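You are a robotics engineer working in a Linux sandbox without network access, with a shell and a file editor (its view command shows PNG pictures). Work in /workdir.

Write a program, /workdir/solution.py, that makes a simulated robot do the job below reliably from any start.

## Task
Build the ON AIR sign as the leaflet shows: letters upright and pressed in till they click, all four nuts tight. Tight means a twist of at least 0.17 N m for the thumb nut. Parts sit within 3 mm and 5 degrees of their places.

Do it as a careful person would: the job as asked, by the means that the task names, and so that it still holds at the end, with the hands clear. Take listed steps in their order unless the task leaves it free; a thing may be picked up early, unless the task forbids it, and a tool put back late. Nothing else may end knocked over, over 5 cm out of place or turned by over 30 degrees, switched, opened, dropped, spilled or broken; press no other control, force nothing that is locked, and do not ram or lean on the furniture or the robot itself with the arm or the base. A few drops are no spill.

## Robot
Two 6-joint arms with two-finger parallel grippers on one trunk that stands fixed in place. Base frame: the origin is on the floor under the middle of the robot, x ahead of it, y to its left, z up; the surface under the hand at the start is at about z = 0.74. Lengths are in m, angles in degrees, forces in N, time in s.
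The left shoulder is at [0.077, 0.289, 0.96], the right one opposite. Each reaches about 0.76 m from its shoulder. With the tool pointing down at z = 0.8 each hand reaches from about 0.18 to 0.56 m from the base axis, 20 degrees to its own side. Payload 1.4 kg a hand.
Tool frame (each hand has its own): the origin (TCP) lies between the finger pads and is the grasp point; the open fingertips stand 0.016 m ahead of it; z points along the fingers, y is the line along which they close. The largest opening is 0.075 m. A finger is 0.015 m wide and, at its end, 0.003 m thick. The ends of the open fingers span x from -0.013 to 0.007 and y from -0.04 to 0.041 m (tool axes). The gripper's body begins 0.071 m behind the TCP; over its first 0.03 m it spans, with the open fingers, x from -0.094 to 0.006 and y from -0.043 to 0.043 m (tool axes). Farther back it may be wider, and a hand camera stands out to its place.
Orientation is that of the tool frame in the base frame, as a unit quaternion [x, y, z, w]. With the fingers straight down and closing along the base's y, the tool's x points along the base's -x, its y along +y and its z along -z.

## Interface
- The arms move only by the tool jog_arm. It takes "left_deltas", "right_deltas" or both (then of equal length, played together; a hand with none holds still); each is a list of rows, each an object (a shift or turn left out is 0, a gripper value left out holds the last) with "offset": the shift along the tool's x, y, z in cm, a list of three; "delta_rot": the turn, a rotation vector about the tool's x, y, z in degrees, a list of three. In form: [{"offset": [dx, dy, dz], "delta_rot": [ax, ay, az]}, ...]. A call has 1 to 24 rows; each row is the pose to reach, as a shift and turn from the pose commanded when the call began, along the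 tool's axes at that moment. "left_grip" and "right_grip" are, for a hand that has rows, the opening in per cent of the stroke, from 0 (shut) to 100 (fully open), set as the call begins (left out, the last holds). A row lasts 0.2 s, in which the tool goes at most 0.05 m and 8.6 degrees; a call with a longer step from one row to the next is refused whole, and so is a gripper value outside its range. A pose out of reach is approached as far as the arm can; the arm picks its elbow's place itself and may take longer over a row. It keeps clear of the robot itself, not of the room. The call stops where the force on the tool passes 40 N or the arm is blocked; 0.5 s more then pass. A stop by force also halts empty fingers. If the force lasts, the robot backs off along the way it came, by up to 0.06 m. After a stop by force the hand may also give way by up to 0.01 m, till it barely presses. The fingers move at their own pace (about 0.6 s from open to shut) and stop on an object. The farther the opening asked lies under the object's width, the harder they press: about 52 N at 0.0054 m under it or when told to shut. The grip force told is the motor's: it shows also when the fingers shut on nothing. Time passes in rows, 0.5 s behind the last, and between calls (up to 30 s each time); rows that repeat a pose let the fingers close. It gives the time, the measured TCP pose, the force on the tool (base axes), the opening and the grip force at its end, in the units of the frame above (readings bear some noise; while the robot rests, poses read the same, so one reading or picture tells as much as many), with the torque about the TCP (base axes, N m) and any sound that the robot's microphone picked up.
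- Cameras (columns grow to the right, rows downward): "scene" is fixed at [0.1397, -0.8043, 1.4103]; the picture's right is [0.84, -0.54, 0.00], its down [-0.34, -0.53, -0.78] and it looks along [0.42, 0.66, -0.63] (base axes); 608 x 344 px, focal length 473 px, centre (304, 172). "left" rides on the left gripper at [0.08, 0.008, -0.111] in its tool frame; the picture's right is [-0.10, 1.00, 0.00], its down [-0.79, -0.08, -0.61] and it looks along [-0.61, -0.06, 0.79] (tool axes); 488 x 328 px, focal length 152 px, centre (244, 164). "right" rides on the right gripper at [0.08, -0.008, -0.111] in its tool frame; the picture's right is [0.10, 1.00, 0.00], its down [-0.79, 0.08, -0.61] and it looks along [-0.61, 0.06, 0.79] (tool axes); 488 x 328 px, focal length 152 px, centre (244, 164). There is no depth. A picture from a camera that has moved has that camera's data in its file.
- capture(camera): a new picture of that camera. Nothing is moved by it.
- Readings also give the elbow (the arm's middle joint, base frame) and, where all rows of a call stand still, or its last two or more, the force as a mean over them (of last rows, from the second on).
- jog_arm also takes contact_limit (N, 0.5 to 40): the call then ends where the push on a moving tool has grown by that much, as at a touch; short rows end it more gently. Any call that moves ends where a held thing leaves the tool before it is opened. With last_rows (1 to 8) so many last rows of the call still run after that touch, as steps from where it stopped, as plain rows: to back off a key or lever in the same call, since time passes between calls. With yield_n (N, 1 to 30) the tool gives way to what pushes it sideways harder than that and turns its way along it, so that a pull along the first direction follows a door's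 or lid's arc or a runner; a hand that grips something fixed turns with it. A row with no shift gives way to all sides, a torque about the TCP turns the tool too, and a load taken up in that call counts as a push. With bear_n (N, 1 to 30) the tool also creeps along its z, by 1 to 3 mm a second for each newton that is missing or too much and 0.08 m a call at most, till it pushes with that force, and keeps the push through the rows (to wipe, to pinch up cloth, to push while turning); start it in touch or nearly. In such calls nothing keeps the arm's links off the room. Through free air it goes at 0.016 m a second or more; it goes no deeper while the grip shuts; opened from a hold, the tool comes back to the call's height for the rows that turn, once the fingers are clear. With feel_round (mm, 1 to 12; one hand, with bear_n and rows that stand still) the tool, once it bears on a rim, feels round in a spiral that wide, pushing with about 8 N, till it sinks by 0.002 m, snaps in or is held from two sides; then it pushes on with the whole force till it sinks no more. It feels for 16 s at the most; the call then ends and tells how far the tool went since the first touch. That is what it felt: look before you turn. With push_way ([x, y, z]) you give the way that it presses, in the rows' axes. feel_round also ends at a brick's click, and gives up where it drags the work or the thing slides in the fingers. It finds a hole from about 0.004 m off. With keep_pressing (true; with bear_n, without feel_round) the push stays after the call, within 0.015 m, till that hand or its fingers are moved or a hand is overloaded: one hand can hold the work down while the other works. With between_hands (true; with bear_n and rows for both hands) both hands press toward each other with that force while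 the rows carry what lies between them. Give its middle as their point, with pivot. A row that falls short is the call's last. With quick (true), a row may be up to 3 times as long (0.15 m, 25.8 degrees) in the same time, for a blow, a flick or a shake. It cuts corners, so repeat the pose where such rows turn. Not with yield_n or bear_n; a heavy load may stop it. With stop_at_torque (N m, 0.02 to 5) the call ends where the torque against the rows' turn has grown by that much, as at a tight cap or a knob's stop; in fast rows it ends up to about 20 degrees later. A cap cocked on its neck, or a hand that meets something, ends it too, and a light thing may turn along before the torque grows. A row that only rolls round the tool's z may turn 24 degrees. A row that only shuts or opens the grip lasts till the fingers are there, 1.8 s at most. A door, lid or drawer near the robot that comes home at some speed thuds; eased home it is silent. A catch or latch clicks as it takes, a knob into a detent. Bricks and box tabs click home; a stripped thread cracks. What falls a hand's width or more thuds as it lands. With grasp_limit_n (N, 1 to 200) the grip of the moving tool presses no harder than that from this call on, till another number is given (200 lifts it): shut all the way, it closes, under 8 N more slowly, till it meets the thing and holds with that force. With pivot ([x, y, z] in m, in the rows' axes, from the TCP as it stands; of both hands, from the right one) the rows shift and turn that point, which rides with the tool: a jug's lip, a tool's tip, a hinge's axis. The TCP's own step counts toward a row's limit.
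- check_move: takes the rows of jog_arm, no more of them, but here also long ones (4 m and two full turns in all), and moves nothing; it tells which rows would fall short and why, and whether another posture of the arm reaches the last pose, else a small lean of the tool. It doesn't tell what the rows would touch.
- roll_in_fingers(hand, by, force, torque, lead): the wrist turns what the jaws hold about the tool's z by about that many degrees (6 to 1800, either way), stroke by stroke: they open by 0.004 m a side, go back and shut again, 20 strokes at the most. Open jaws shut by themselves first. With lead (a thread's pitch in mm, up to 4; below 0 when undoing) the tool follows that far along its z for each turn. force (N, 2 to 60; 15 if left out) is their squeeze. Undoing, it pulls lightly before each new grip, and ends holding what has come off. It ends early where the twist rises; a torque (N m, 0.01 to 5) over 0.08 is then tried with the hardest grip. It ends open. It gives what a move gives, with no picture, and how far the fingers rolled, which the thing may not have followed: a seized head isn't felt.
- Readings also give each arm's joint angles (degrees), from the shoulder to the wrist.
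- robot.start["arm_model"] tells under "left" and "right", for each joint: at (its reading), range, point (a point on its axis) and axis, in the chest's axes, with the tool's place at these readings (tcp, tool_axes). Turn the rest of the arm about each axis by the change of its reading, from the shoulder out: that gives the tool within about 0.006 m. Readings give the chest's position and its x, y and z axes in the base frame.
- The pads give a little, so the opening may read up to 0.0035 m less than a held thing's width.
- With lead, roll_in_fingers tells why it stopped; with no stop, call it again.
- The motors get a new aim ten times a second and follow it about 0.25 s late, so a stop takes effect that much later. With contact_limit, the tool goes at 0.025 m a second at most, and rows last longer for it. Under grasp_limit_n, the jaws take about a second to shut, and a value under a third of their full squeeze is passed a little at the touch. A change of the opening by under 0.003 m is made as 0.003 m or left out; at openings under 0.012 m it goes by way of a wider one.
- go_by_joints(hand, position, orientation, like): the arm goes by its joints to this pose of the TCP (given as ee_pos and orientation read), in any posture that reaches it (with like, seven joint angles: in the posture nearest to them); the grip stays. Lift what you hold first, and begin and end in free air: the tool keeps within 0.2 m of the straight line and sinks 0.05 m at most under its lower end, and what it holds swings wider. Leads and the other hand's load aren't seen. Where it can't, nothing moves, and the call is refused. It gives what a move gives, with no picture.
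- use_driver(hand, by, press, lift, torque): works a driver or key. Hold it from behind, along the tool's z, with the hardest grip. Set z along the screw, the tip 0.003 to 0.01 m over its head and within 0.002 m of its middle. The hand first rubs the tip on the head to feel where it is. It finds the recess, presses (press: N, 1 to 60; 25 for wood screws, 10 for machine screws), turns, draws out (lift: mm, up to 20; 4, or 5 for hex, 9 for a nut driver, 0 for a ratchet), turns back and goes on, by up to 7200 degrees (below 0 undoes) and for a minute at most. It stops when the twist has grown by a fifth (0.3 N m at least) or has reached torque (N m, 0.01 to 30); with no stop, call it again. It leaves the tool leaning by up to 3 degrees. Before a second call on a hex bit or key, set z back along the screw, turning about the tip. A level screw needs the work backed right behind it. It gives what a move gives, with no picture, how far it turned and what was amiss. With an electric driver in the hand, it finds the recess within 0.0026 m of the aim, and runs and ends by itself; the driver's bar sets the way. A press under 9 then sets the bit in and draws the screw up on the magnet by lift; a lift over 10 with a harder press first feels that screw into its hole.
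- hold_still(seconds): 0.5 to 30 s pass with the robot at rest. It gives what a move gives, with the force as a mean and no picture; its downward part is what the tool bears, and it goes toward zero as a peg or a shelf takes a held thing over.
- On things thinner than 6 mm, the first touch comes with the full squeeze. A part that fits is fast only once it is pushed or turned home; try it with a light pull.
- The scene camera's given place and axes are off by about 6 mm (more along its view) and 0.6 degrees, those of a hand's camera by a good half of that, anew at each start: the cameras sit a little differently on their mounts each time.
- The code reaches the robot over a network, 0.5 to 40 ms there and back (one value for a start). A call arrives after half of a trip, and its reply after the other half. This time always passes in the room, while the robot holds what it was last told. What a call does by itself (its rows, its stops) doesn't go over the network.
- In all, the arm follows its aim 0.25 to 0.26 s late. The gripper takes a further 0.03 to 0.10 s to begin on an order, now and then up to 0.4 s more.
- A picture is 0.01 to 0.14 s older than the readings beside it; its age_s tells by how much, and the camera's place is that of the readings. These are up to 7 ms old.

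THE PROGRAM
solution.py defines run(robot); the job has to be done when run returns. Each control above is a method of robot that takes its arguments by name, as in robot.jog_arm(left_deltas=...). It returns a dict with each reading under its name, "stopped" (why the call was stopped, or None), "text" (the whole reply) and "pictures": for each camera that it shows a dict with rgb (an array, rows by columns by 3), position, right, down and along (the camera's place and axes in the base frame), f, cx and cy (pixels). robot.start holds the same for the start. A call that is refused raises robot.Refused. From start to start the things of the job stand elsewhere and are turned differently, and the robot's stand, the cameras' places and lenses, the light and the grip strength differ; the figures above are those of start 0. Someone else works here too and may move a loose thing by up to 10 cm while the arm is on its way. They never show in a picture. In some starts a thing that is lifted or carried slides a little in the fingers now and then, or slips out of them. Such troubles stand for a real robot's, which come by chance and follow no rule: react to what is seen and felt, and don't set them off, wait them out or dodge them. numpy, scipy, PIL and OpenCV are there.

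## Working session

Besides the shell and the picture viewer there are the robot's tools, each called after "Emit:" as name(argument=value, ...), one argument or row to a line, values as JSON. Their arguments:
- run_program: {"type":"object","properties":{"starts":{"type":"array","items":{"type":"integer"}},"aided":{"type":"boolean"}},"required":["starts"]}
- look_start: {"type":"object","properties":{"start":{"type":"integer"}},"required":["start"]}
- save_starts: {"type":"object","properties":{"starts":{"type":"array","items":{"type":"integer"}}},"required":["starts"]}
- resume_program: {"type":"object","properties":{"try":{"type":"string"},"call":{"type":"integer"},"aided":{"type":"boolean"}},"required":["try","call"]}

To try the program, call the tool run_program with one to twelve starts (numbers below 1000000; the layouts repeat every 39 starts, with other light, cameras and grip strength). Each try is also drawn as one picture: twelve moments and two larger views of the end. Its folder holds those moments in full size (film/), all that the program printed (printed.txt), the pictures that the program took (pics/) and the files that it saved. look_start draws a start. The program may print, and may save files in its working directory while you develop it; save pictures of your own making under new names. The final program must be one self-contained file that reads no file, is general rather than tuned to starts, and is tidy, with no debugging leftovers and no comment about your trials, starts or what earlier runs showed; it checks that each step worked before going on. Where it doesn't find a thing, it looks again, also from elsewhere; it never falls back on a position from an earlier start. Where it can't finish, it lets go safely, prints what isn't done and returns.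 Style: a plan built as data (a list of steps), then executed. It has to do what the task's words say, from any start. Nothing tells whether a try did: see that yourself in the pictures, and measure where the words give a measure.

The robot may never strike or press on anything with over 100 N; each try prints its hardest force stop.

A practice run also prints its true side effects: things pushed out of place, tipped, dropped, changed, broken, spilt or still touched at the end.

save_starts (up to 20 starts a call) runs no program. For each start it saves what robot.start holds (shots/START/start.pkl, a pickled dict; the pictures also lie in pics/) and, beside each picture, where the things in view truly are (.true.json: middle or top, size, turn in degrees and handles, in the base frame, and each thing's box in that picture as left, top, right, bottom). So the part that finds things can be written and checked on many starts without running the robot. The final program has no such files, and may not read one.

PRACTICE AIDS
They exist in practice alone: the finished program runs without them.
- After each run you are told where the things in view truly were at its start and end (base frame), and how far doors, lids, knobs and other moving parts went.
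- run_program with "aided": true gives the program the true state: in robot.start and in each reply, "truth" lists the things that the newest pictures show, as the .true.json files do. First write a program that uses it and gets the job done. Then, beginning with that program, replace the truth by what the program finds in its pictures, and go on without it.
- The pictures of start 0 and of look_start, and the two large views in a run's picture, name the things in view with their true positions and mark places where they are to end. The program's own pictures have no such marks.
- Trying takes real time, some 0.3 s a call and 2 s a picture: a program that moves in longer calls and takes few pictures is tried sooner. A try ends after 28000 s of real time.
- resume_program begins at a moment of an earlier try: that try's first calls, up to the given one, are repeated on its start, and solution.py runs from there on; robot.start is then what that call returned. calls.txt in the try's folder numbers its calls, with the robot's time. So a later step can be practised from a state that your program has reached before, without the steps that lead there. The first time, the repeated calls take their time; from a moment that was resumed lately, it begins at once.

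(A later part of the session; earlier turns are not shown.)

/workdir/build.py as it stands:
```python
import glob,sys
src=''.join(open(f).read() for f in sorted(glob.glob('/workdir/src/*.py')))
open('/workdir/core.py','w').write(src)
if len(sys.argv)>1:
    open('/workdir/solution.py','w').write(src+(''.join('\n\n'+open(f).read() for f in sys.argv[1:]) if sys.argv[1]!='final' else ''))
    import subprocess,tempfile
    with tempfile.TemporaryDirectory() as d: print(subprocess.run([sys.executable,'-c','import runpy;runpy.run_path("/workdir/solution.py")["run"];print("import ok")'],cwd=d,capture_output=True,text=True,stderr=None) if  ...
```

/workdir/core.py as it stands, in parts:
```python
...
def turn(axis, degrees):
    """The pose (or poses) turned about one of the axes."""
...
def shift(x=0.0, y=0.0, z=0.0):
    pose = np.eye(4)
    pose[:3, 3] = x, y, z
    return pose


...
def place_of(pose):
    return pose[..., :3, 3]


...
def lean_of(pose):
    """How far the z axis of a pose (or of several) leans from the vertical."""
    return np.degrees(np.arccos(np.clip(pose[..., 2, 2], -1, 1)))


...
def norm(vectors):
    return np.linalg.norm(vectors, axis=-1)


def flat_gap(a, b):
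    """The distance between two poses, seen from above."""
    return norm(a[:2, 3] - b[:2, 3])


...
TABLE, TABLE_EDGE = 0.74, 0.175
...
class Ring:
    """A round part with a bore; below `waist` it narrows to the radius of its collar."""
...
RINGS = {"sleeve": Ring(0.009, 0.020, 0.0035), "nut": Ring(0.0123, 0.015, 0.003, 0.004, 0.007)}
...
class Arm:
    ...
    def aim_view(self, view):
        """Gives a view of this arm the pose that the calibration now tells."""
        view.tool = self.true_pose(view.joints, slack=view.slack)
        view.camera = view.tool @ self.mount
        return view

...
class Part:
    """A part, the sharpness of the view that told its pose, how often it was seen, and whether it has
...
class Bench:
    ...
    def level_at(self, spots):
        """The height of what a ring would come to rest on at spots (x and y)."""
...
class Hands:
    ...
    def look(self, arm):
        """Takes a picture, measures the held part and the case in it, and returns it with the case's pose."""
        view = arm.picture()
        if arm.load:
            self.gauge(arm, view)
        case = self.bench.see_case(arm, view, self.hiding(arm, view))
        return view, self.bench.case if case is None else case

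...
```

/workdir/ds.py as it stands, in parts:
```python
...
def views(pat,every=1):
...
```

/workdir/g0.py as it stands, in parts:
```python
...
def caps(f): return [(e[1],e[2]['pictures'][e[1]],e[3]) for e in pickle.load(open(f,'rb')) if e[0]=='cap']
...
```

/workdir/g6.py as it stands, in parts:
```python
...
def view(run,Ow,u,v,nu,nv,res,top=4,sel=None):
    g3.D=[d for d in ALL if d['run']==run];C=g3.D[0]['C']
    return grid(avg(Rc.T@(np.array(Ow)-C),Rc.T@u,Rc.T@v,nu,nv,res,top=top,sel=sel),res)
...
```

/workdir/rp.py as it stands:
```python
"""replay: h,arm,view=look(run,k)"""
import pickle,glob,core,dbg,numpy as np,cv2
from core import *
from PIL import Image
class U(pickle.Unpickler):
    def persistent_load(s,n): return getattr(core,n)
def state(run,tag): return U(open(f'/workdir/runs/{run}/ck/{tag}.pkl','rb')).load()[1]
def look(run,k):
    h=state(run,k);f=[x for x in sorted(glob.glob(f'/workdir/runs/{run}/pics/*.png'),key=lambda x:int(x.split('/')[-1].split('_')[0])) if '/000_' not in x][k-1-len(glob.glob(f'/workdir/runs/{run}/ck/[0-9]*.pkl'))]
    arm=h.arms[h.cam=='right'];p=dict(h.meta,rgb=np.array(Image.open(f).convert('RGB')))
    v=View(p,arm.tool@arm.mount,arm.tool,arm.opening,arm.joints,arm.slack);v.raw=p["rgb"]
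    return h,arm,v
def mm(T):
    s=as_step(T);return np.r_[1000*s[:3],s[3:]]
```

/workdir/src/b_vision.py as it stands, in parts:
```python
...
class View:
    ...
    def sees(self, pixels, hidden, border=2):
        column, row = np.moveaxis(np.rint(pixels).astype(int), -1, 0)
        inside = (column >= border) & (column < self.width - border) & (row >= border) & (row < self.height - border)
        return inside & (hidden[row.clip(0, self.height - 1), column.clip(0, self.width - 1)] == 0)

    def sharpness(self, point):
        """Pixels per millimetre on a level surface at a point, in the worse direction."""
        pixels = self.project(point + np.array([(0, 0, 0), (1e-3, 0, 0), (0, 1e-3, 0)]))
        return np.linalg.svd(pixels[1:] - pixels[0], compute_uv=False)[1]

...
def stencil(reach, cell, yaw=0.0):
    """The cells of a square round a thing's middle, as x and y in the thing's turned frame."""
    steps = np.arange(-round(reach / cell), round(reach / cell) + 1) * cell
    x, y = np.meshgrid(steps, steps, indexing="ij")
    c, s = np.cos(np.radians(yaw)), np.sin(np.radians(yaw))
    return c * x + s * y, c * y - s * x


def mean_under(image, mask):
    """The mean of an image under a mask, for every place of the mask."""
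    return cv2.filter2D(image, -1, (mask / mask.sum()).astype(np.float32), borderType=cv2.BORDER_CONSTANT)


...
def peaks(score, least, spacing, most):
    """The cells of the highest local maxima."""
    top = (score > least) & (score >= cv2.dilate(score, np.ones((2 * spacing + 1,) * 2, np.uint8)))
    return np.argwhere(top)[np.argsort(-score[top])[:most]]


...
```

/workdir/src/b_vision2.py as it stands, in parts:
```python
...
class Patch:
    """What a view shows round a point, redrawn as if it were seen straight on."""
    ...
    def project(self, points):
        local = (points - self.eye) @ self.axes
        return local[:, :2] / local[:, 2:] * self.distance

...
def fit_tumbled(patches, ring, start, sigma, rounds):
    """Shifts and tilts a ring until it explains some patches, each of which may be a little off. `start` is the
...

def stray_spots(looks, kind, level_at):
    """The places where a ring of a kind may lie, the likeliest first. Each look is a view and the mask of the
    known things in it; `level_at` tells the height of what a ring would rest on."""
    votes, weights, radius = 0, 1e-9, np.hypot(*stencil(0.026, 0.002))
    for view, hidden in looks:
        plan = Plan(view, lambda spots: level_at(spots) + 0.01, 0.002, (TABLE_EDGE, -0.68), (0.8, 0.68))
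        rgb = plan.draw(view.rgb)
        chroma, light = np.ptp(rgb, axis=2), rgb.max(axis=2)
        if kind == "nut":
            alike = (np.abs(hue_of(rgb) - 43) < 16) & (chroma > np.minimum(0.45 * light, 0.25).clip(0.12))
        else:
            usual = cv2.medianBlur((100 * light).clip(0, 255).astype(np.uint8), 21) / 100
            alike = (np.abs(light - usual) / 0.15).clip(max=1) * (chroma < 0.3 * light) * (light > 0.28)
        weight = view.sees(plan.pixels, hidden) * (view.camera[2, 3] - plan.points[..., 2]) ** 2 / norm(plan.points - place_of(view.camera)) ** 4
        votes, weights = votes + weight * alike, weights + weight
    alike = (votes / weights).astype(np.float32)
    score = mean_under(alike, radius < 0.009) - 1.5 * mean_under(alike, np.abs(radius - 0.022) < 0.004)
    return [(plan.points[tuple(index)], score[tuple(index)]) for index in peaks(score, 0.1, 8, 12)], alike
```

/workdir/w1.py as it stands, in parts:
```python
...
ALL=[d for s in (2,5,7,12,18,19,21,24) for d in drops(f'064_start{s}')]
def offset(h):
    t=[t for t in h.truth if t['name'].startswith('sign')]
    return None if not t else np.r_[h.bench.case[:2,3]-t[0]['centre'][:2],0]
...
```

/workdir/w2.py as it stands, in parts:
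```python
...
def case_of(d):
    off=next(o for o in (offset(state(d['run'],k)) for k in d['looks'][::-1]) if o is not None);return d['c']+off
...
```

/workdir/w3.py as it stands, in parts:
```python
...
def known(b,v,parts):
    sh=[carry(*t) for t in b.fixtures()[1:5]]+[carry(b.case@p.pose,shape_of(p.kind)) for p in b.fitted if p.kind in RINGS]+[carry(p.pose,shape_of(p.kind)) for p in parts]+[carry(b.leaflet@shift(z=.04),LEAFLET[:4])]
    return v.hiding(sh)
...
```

View /workdir/v/a.png

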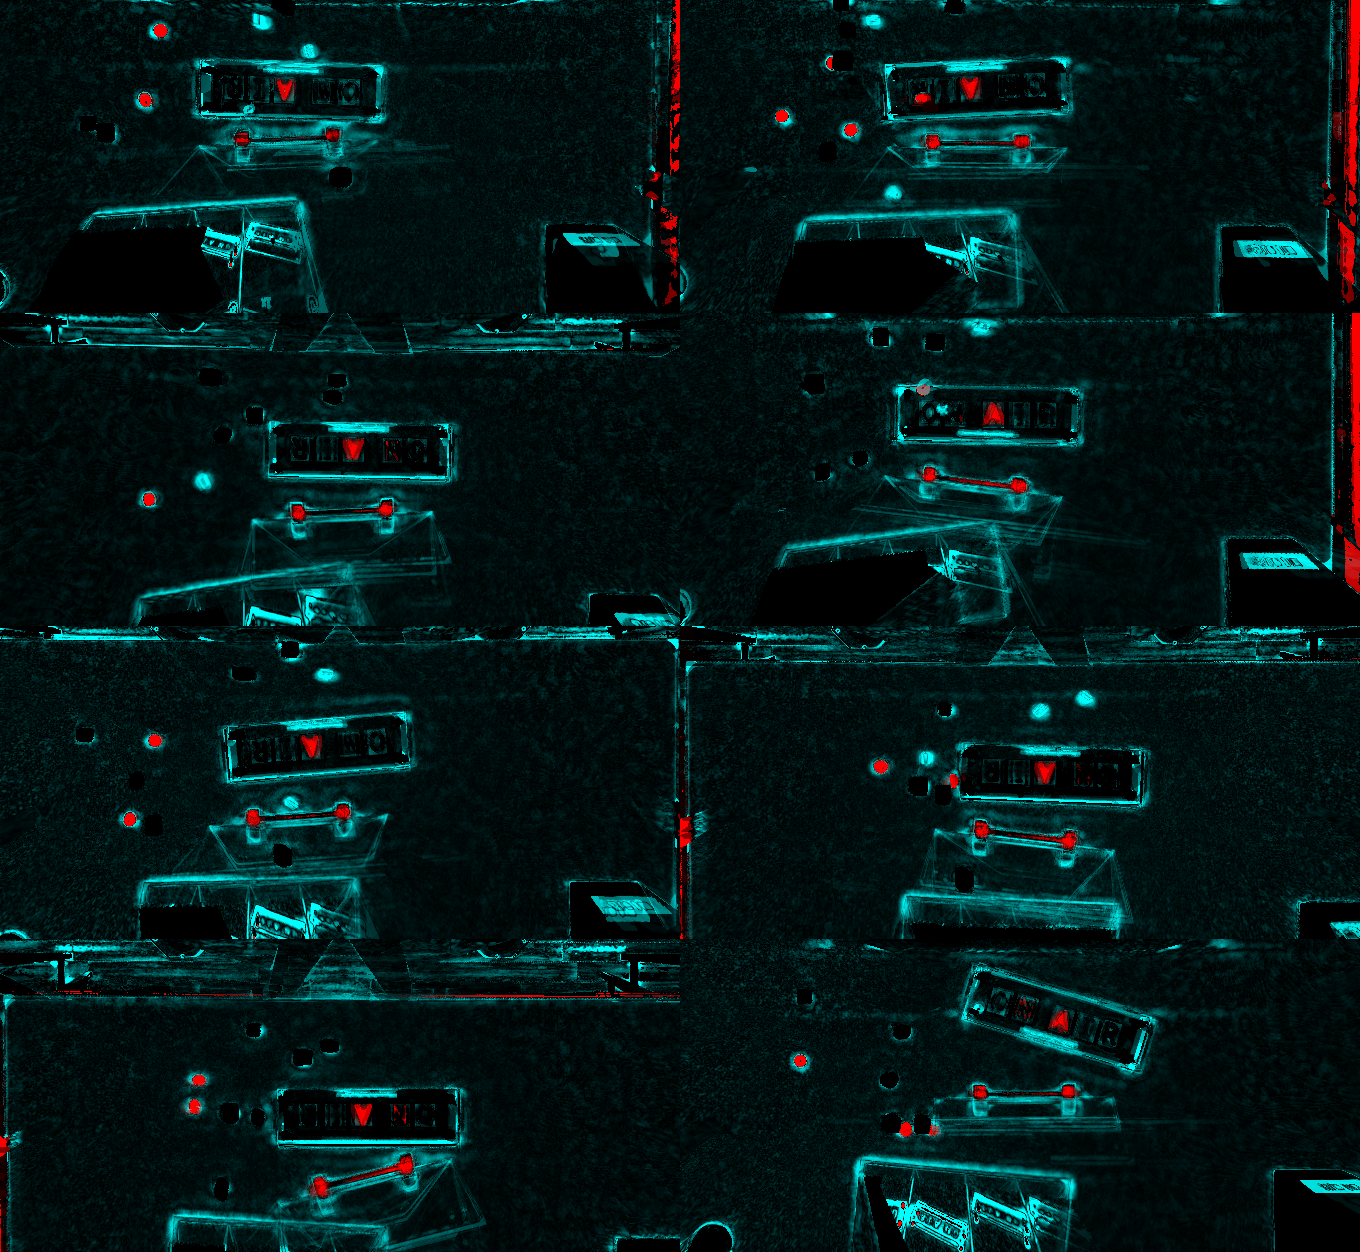

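```bash
cd /workdir; python3 - <<'E'
s=open('src/b_vision2.py').read()
a=s.index('def stray_spots')
s=s[:a]+'''def see_tumbled(views, kind, point, level_at):
    """The pose of a ring that lies near a point, any way up, and the share of the contrast that it leaves unexplained."""
    ring = RINGS[kind]

    def patches(point, blur):
        return [Patch(view, point, blur) for view in views if view.sees(view.project(point), view.gripper, 6)]

    def rested(middle):
        sight, lean = place_of(middle) - place_of(views[0].camera), np.radians(lean_of(middle))
        under = max(radius * np.sin(lean) + (ring.height / 2 - z) * np.cos(lean) for radius, *ends in ring.drums for z in ends)
        return shift(*(sight * (level + under - middle[2, 3]) / sight[2])) @ middle

    level, coarse, sigma = level_at(point[None, :2])[0], patches(point, 0.0015), (0.006, 0.006, 0.001, 20, 20)
    if not coarse:
        return None, 1.0
    turns = [turn(Z, yaw) @ turn(Y, lean) for lean in range(0, 181, 45) for yaw in range(0, 360, 45 if lean % 180 else 360)]
    fits = [fit_tumbled(coarse, ring, rested(shift(*point) @ pose), sigma, 5) for pose in turns if ring.waist or lean_of(pose) < 91]
    middles = [middle for _, middle in sorted(fits, key=lambda fit: fit[0])[:6]]
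    fine = patches(place_of(middles[0]), 0) or coarse
    unexplained, middle = min((fit_tumbled(fine, ring, rested(middle), sigma, 5) for middle in middles), key=lambda fit: fit[0])
    return rested(middle) @ shift(z=-ring.height / 2), unexplained


'''+s[a:]
s=s.replace('''    score = mean_under(alike, radius < 0.009) - 1.5 * mean_under(alike, np.abs(radius - 0.022) < 0.004)
    return [(plan.points[tuple(index)], score[tuple(index)]) for index in peaks(score, 0.1, 8, 12)], alike
''','''    around = np.sort([mean_under(alike, (np.abs(radius - 0.021) < 0.005) & (stencil(0.026, 0.002, yaw)[0] > 0.9 * radius))
                      for yaw in range(0, 360, 30)], axis=0)
    score = cv2.GaussianBlur(mean_under(alike, radius < 0.009) - around[-4:].mean(axis=0), (0, 0), 1)
    return [(plan.points[tuple(index)], score[tuple(index)]) for index in peaks(score, 0.1, 8, 12)], alike
''')
open('src/b_vision2.py','w').write(s)
E
cat > w4.py <<'E'
from w3 import *
import sys
for s in map(int,sys.argv[1:]):
    D=[d for d in ALL if d['run']==f'064_start{s}'];run=D[0]['run'];h=state(run,D[0]['looks'][-1]);b=h.bench
    off=next(o for o in (offset(state(run,k)) for k in D[0]['looks'][::-1]) if o is not None)
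    D=[d for d in D if .7<d['c'][2]<.8]
    vs=[look(run,k) for k in D[0]['looks']];vs=[h.arms[a.name=='right'].aim_view(v) for _,a,v in vs]
    parts=[Part(d['kind'],shift(*(d['c']+off)[:2],TABLE)) for d in D if not d['close']]
    for kind in RINGS:
        L=[(v,known(b,v,parts)) for v in vs];sp,al=stray_spots(L,kind,b.level_at);o=[]
        for p,sc in sp[:6]:
            best=sorted([v for v,hid in L if v.sees(v.project(p),hid,8)],key=lambda v:-v.sharpness(p))[:2]
            pose,u=see_tumbled(best,kind,p,b.level_at)
            m=[d for d in D if norm((d['c']+off-p)[:2])<.016];o.append('%.2f/%.2f/%s%s'%(sc,u,pose is not None and int(lean_of(pose)),'[%s%.0f]'%(m[0]['kind'][0].upper(),m[0]['tilt']) if m else '(%.0f,%.0f)'%tuple(1000*p[:2])))
        print(s,kind,sum(d['kind']==kind and bool(d['close']) for d in D),' '.join(o),flush=True)
E
python3 build.py; export OMP_NUM_THREADS=1; (python3 w4.py 2 5 7 12 > /tmp/a 2>&1 & python3 w4.py 18 19 21 24 > /tmp/b 2>&1; wait); tail -n 9 /tmp/a /tmp/b
```

```text
==> /tmp/a <==
2 sleeve 2 0.52/0.13/89(275,-62) 0.46/0.16/89(313,78) 0.45/0.07/94[S90] 0.40/0.17/78(413,74) 0.39/0.22/82(653,466) 0.37/0.69/29(241,-378)
2 nut 1 0.97/0.15/177(235,-360) 0.87/0.02/173[N180] 0.69/0.23/39(505,668) 0.59/0.24/156(463,668) 0.58/0.32/112(623,660) 0.54/0.54/64(353,-112)
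5 sleeve 0 0.61/0.08/1(559,-254) 0.51/0.07/86(215,-294) 0.50/0.49/59(313,-266) 0.48/0.25/96(297,88) 0.38/0.25/67[N180] 0.36/0.15/54(671,-176)
5 nut 2 0.95/0.04/178[N180] 0.94/0.03/177(433,-338) 0.75/0.27/23[N90] 0.70/0.23/16(459,-174) 0.62/0.29/9(457,2) 0.60/0.01/18(301,-382)
7 sleeve 1 0.51/0.06/88[S90] 0.41/0.21/78(397,-136) 0.38/0.18/32(207,-588) 0.37/0.23/75(783,562) 0.34/0.23/50(771,-168) 0.34/0.18/61(593,-168)
7 nut 1 0.93/0.02/170[N180] 0.76/0.32/66(567,90) 0.68/0.17/61(573,-84) 0.50/0.57/22(445,26)
12 sleeve 2 0.56/0.57/96(329,-242) 0.55/0.38/50[S52] 0.46/0.28/81(677,618) 0.36/0.55/44(425,-238) 0.32/0.20/66(179,-386) 0.28/0.32/65(179,394)
12 nut 1 0.72/0.35/56(499,-182) 0.65/0.30/26(521,-4) 0.49/0.08/3[N180] 0.46/0.51/27(377,-52) 0.45/0.52/106(185,672) 0.29/0.40/131(421,670)

==> /tmp/b <==
18 sleeve 1 0.52/0.17/93(207,668) 0.50/0.06/90[S90] 0.46/0.28/65(355,128) 0.37/0.33/75(581,-252) 0.34/0.22/90(559,86) 0.33/0.26/93(195,-560)
18 nut 0 0.94/0.03/178(403,-370) 0.92/0.03/173(561,-420) 0.64/0.15/46(557,-174) 0.64/0.17/10(547,4) 0.52/0.43/82(413,-58)
19 sleeve 3 0.55/0.12/81[S90] 0.55/0.08/91[S90] 0.55/0.13/90[S90] 0.42/0.24/127(255,-662) 0.40/0.21/97(415,-116) 0.39/0.23/41(215,-566)
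19 nut 0 0.89/0.04/176(455,-278) 0.70/0.15/85(485,-134) 0.64/0.24/86(603,96) 0.62/0.20/129(583,-78) 0.52/0.27/151(571,-672) 0.50/0.59/104(465,48)
21 sleeve 0 0.51/0.24/68(297,-666) 0.41/0.43/27(251,-544) 0.37/0.20/68(229,604) 0.36/0.20/92(481,-122) 0.36/0.25/49(225,-574) 0.34/0.37/79(481,8)
21 nut 2 0.87/0.05/90[N90] 0.84/0.08/89[N90] 0.56/0.47/116(629,130) 0.53/0.15/50(669,-40) 0.53/0.50/96(523,44) 0.51/0.25/159(581,-674)
24 sleeve 1 0.35/0.28/34(667,98) 0.35/0.26/77(667,588) 0.34/0.17/3[S180] 0.30/0.20/21(185,-388) 0.30/0.29/69(433,220) 0.29/0.28/64(333,-110)
24 nut 1 0.93/0.02/176(417,-440) 0.90/0.07/4(555,-230) 0.76/0.12/75(479,96) 0.68/0.22/60(481,-80) 0.57/0.37/69[N133] 0.53/0.44/75(337,80)
```

```bash
cd /workdir; cat > w5.py <<'E'
from w1 import *
import sys
def margin(views,c):
    ring=RINGS['nut'];out=[]
    for lean in (0,180):
        m=shift(c[0],c[1],TABLE+.0075 if c[2]<.76 else c[2])@turn(Y,lean)
        for blur in (.0015,0):
            P=[Patch(v,place_of(m),blur) for v in views];u,m=fit_tumbled(P,ring,m,(.006,.006,.001,TS,TS),5)
        out.append(u)
    return np.log(out[1]/out[0])
import core
for TS,collar,rad in [(20,.007,.0123),(2,.007,.0123),(2,.008,.0123),(2,.006,.0123),(2,.007,.0127)][int(sys.argv[1])::2]:
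    RINGS['nut']=Ring(rad,.015,.003,.004,collar);up=[];dn=[]
    for s in (6,10,12,18,19,20,29,3):
        run=f'063_start{s}';L=open(f'runs/{run}/log.txt').read().split('\n');caps=[]
        for l in L:
            m=re.search(r'capture (\d+)',l)
            if m: caps.append(int(m[1]))
            if l.startswith('PICK') and "'nut'" in l:
                h,a,v=look(run,caps[-2]);p=min([p for p in h.bench.loose if p.kind=='nut'],key=lambda p:flat_gap(p.pose,v.tool))
                up.append(margin([v],place_of(p.pose)))
    for d in ALL:
        if d['kind']=='nut' and d['tilt']==180:
            dn+=[margin([look(d['run'],k)[2]],case_of(d)) for k in d['close']]
    print(TS,collar,rad,'up',np.sort(up)[[0,1,2,3,5,len(up)//2]],len(up),'down',np.sort(dn),flush=True)
E
export OMP_NUM_THREADS=1; (python3 w5.py 0 > /tmp/a 2>&1 & python3 w5.py 1 > /tmp/b 2>&1; wait); tail -n 5 /tmp/a /tmp/b
```

```text
==> /tmp/a <==
Traceback (most recent call last):
  File "/workdir/w5.py", line 24, in <module>
    dn+=[margin([look(d['run'],k)[2]],case_of(d)) for k in d['close']]
                                      ^^^^^^^
NameError: name 'case_of' is not defined. Did you mean: 'place_of'?

==> /tmp/b <==
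Traceback (most recent call last):
  File "/workdir/w5.py", line 24, in <module>
    dn+=[margin([look(d['run'],k)[2]],case_of(d)) for k in d['close']]
                                      ^^^^^^^
NameError: name 'case_of' is not defined. Did you mean: 'place_of'?
```

```bash
cd /workdir; sed -i 's/^from w1 import \*/from w2 import */' w5.py; export OMP_NUM_THREADS=1; (python3 w5.py 0 > /tmp/a 2>&1 & python3 w5.py 1 > /tmp/b 2>&1; wait); tail -n 5 /tmp/a /tmp/b
```

```text
==> /tmp/a <==
20 0.007 0.0123 up [-0.74 -0.15  0.06  0.06  0.1   0.35] 41 down [-0.37 -0.22 -0.05 -0.01  0.03  0.1   0.28  0.29]
2 0.008 0.0123 up [-0.91 -0.71 -0.02  0.06  0.08  0.41] 41 down [-0.6  -0.57 -0.48 -0.24 -0.1  -0.07 -0.07  0.02]
2 0.007 0.0127 up [-1.27 -0.94 -0.1  -0.04  0.01  0.43] 41 down [-1.68 -0.39 -0.37 -0.36 -0.17 -0.15 -0.11 -0.04]

==> /tmp/b <==
2 0.007 0.0123 up [-0.96 -0.93 -0.07  0.05  0.09  0.38] 41 down [-0.61 -0.39 -0.3  -0.24 -0.11 -0.07 -0.03  0.02]
2 0.006 0.0123 up [-0.99 -0.95 -0.07  0.04  0.09  0.36] 41 down [-0.64 -0.16 -0.16 -0.15 -0.13 -0.07  0.    0.03]
```

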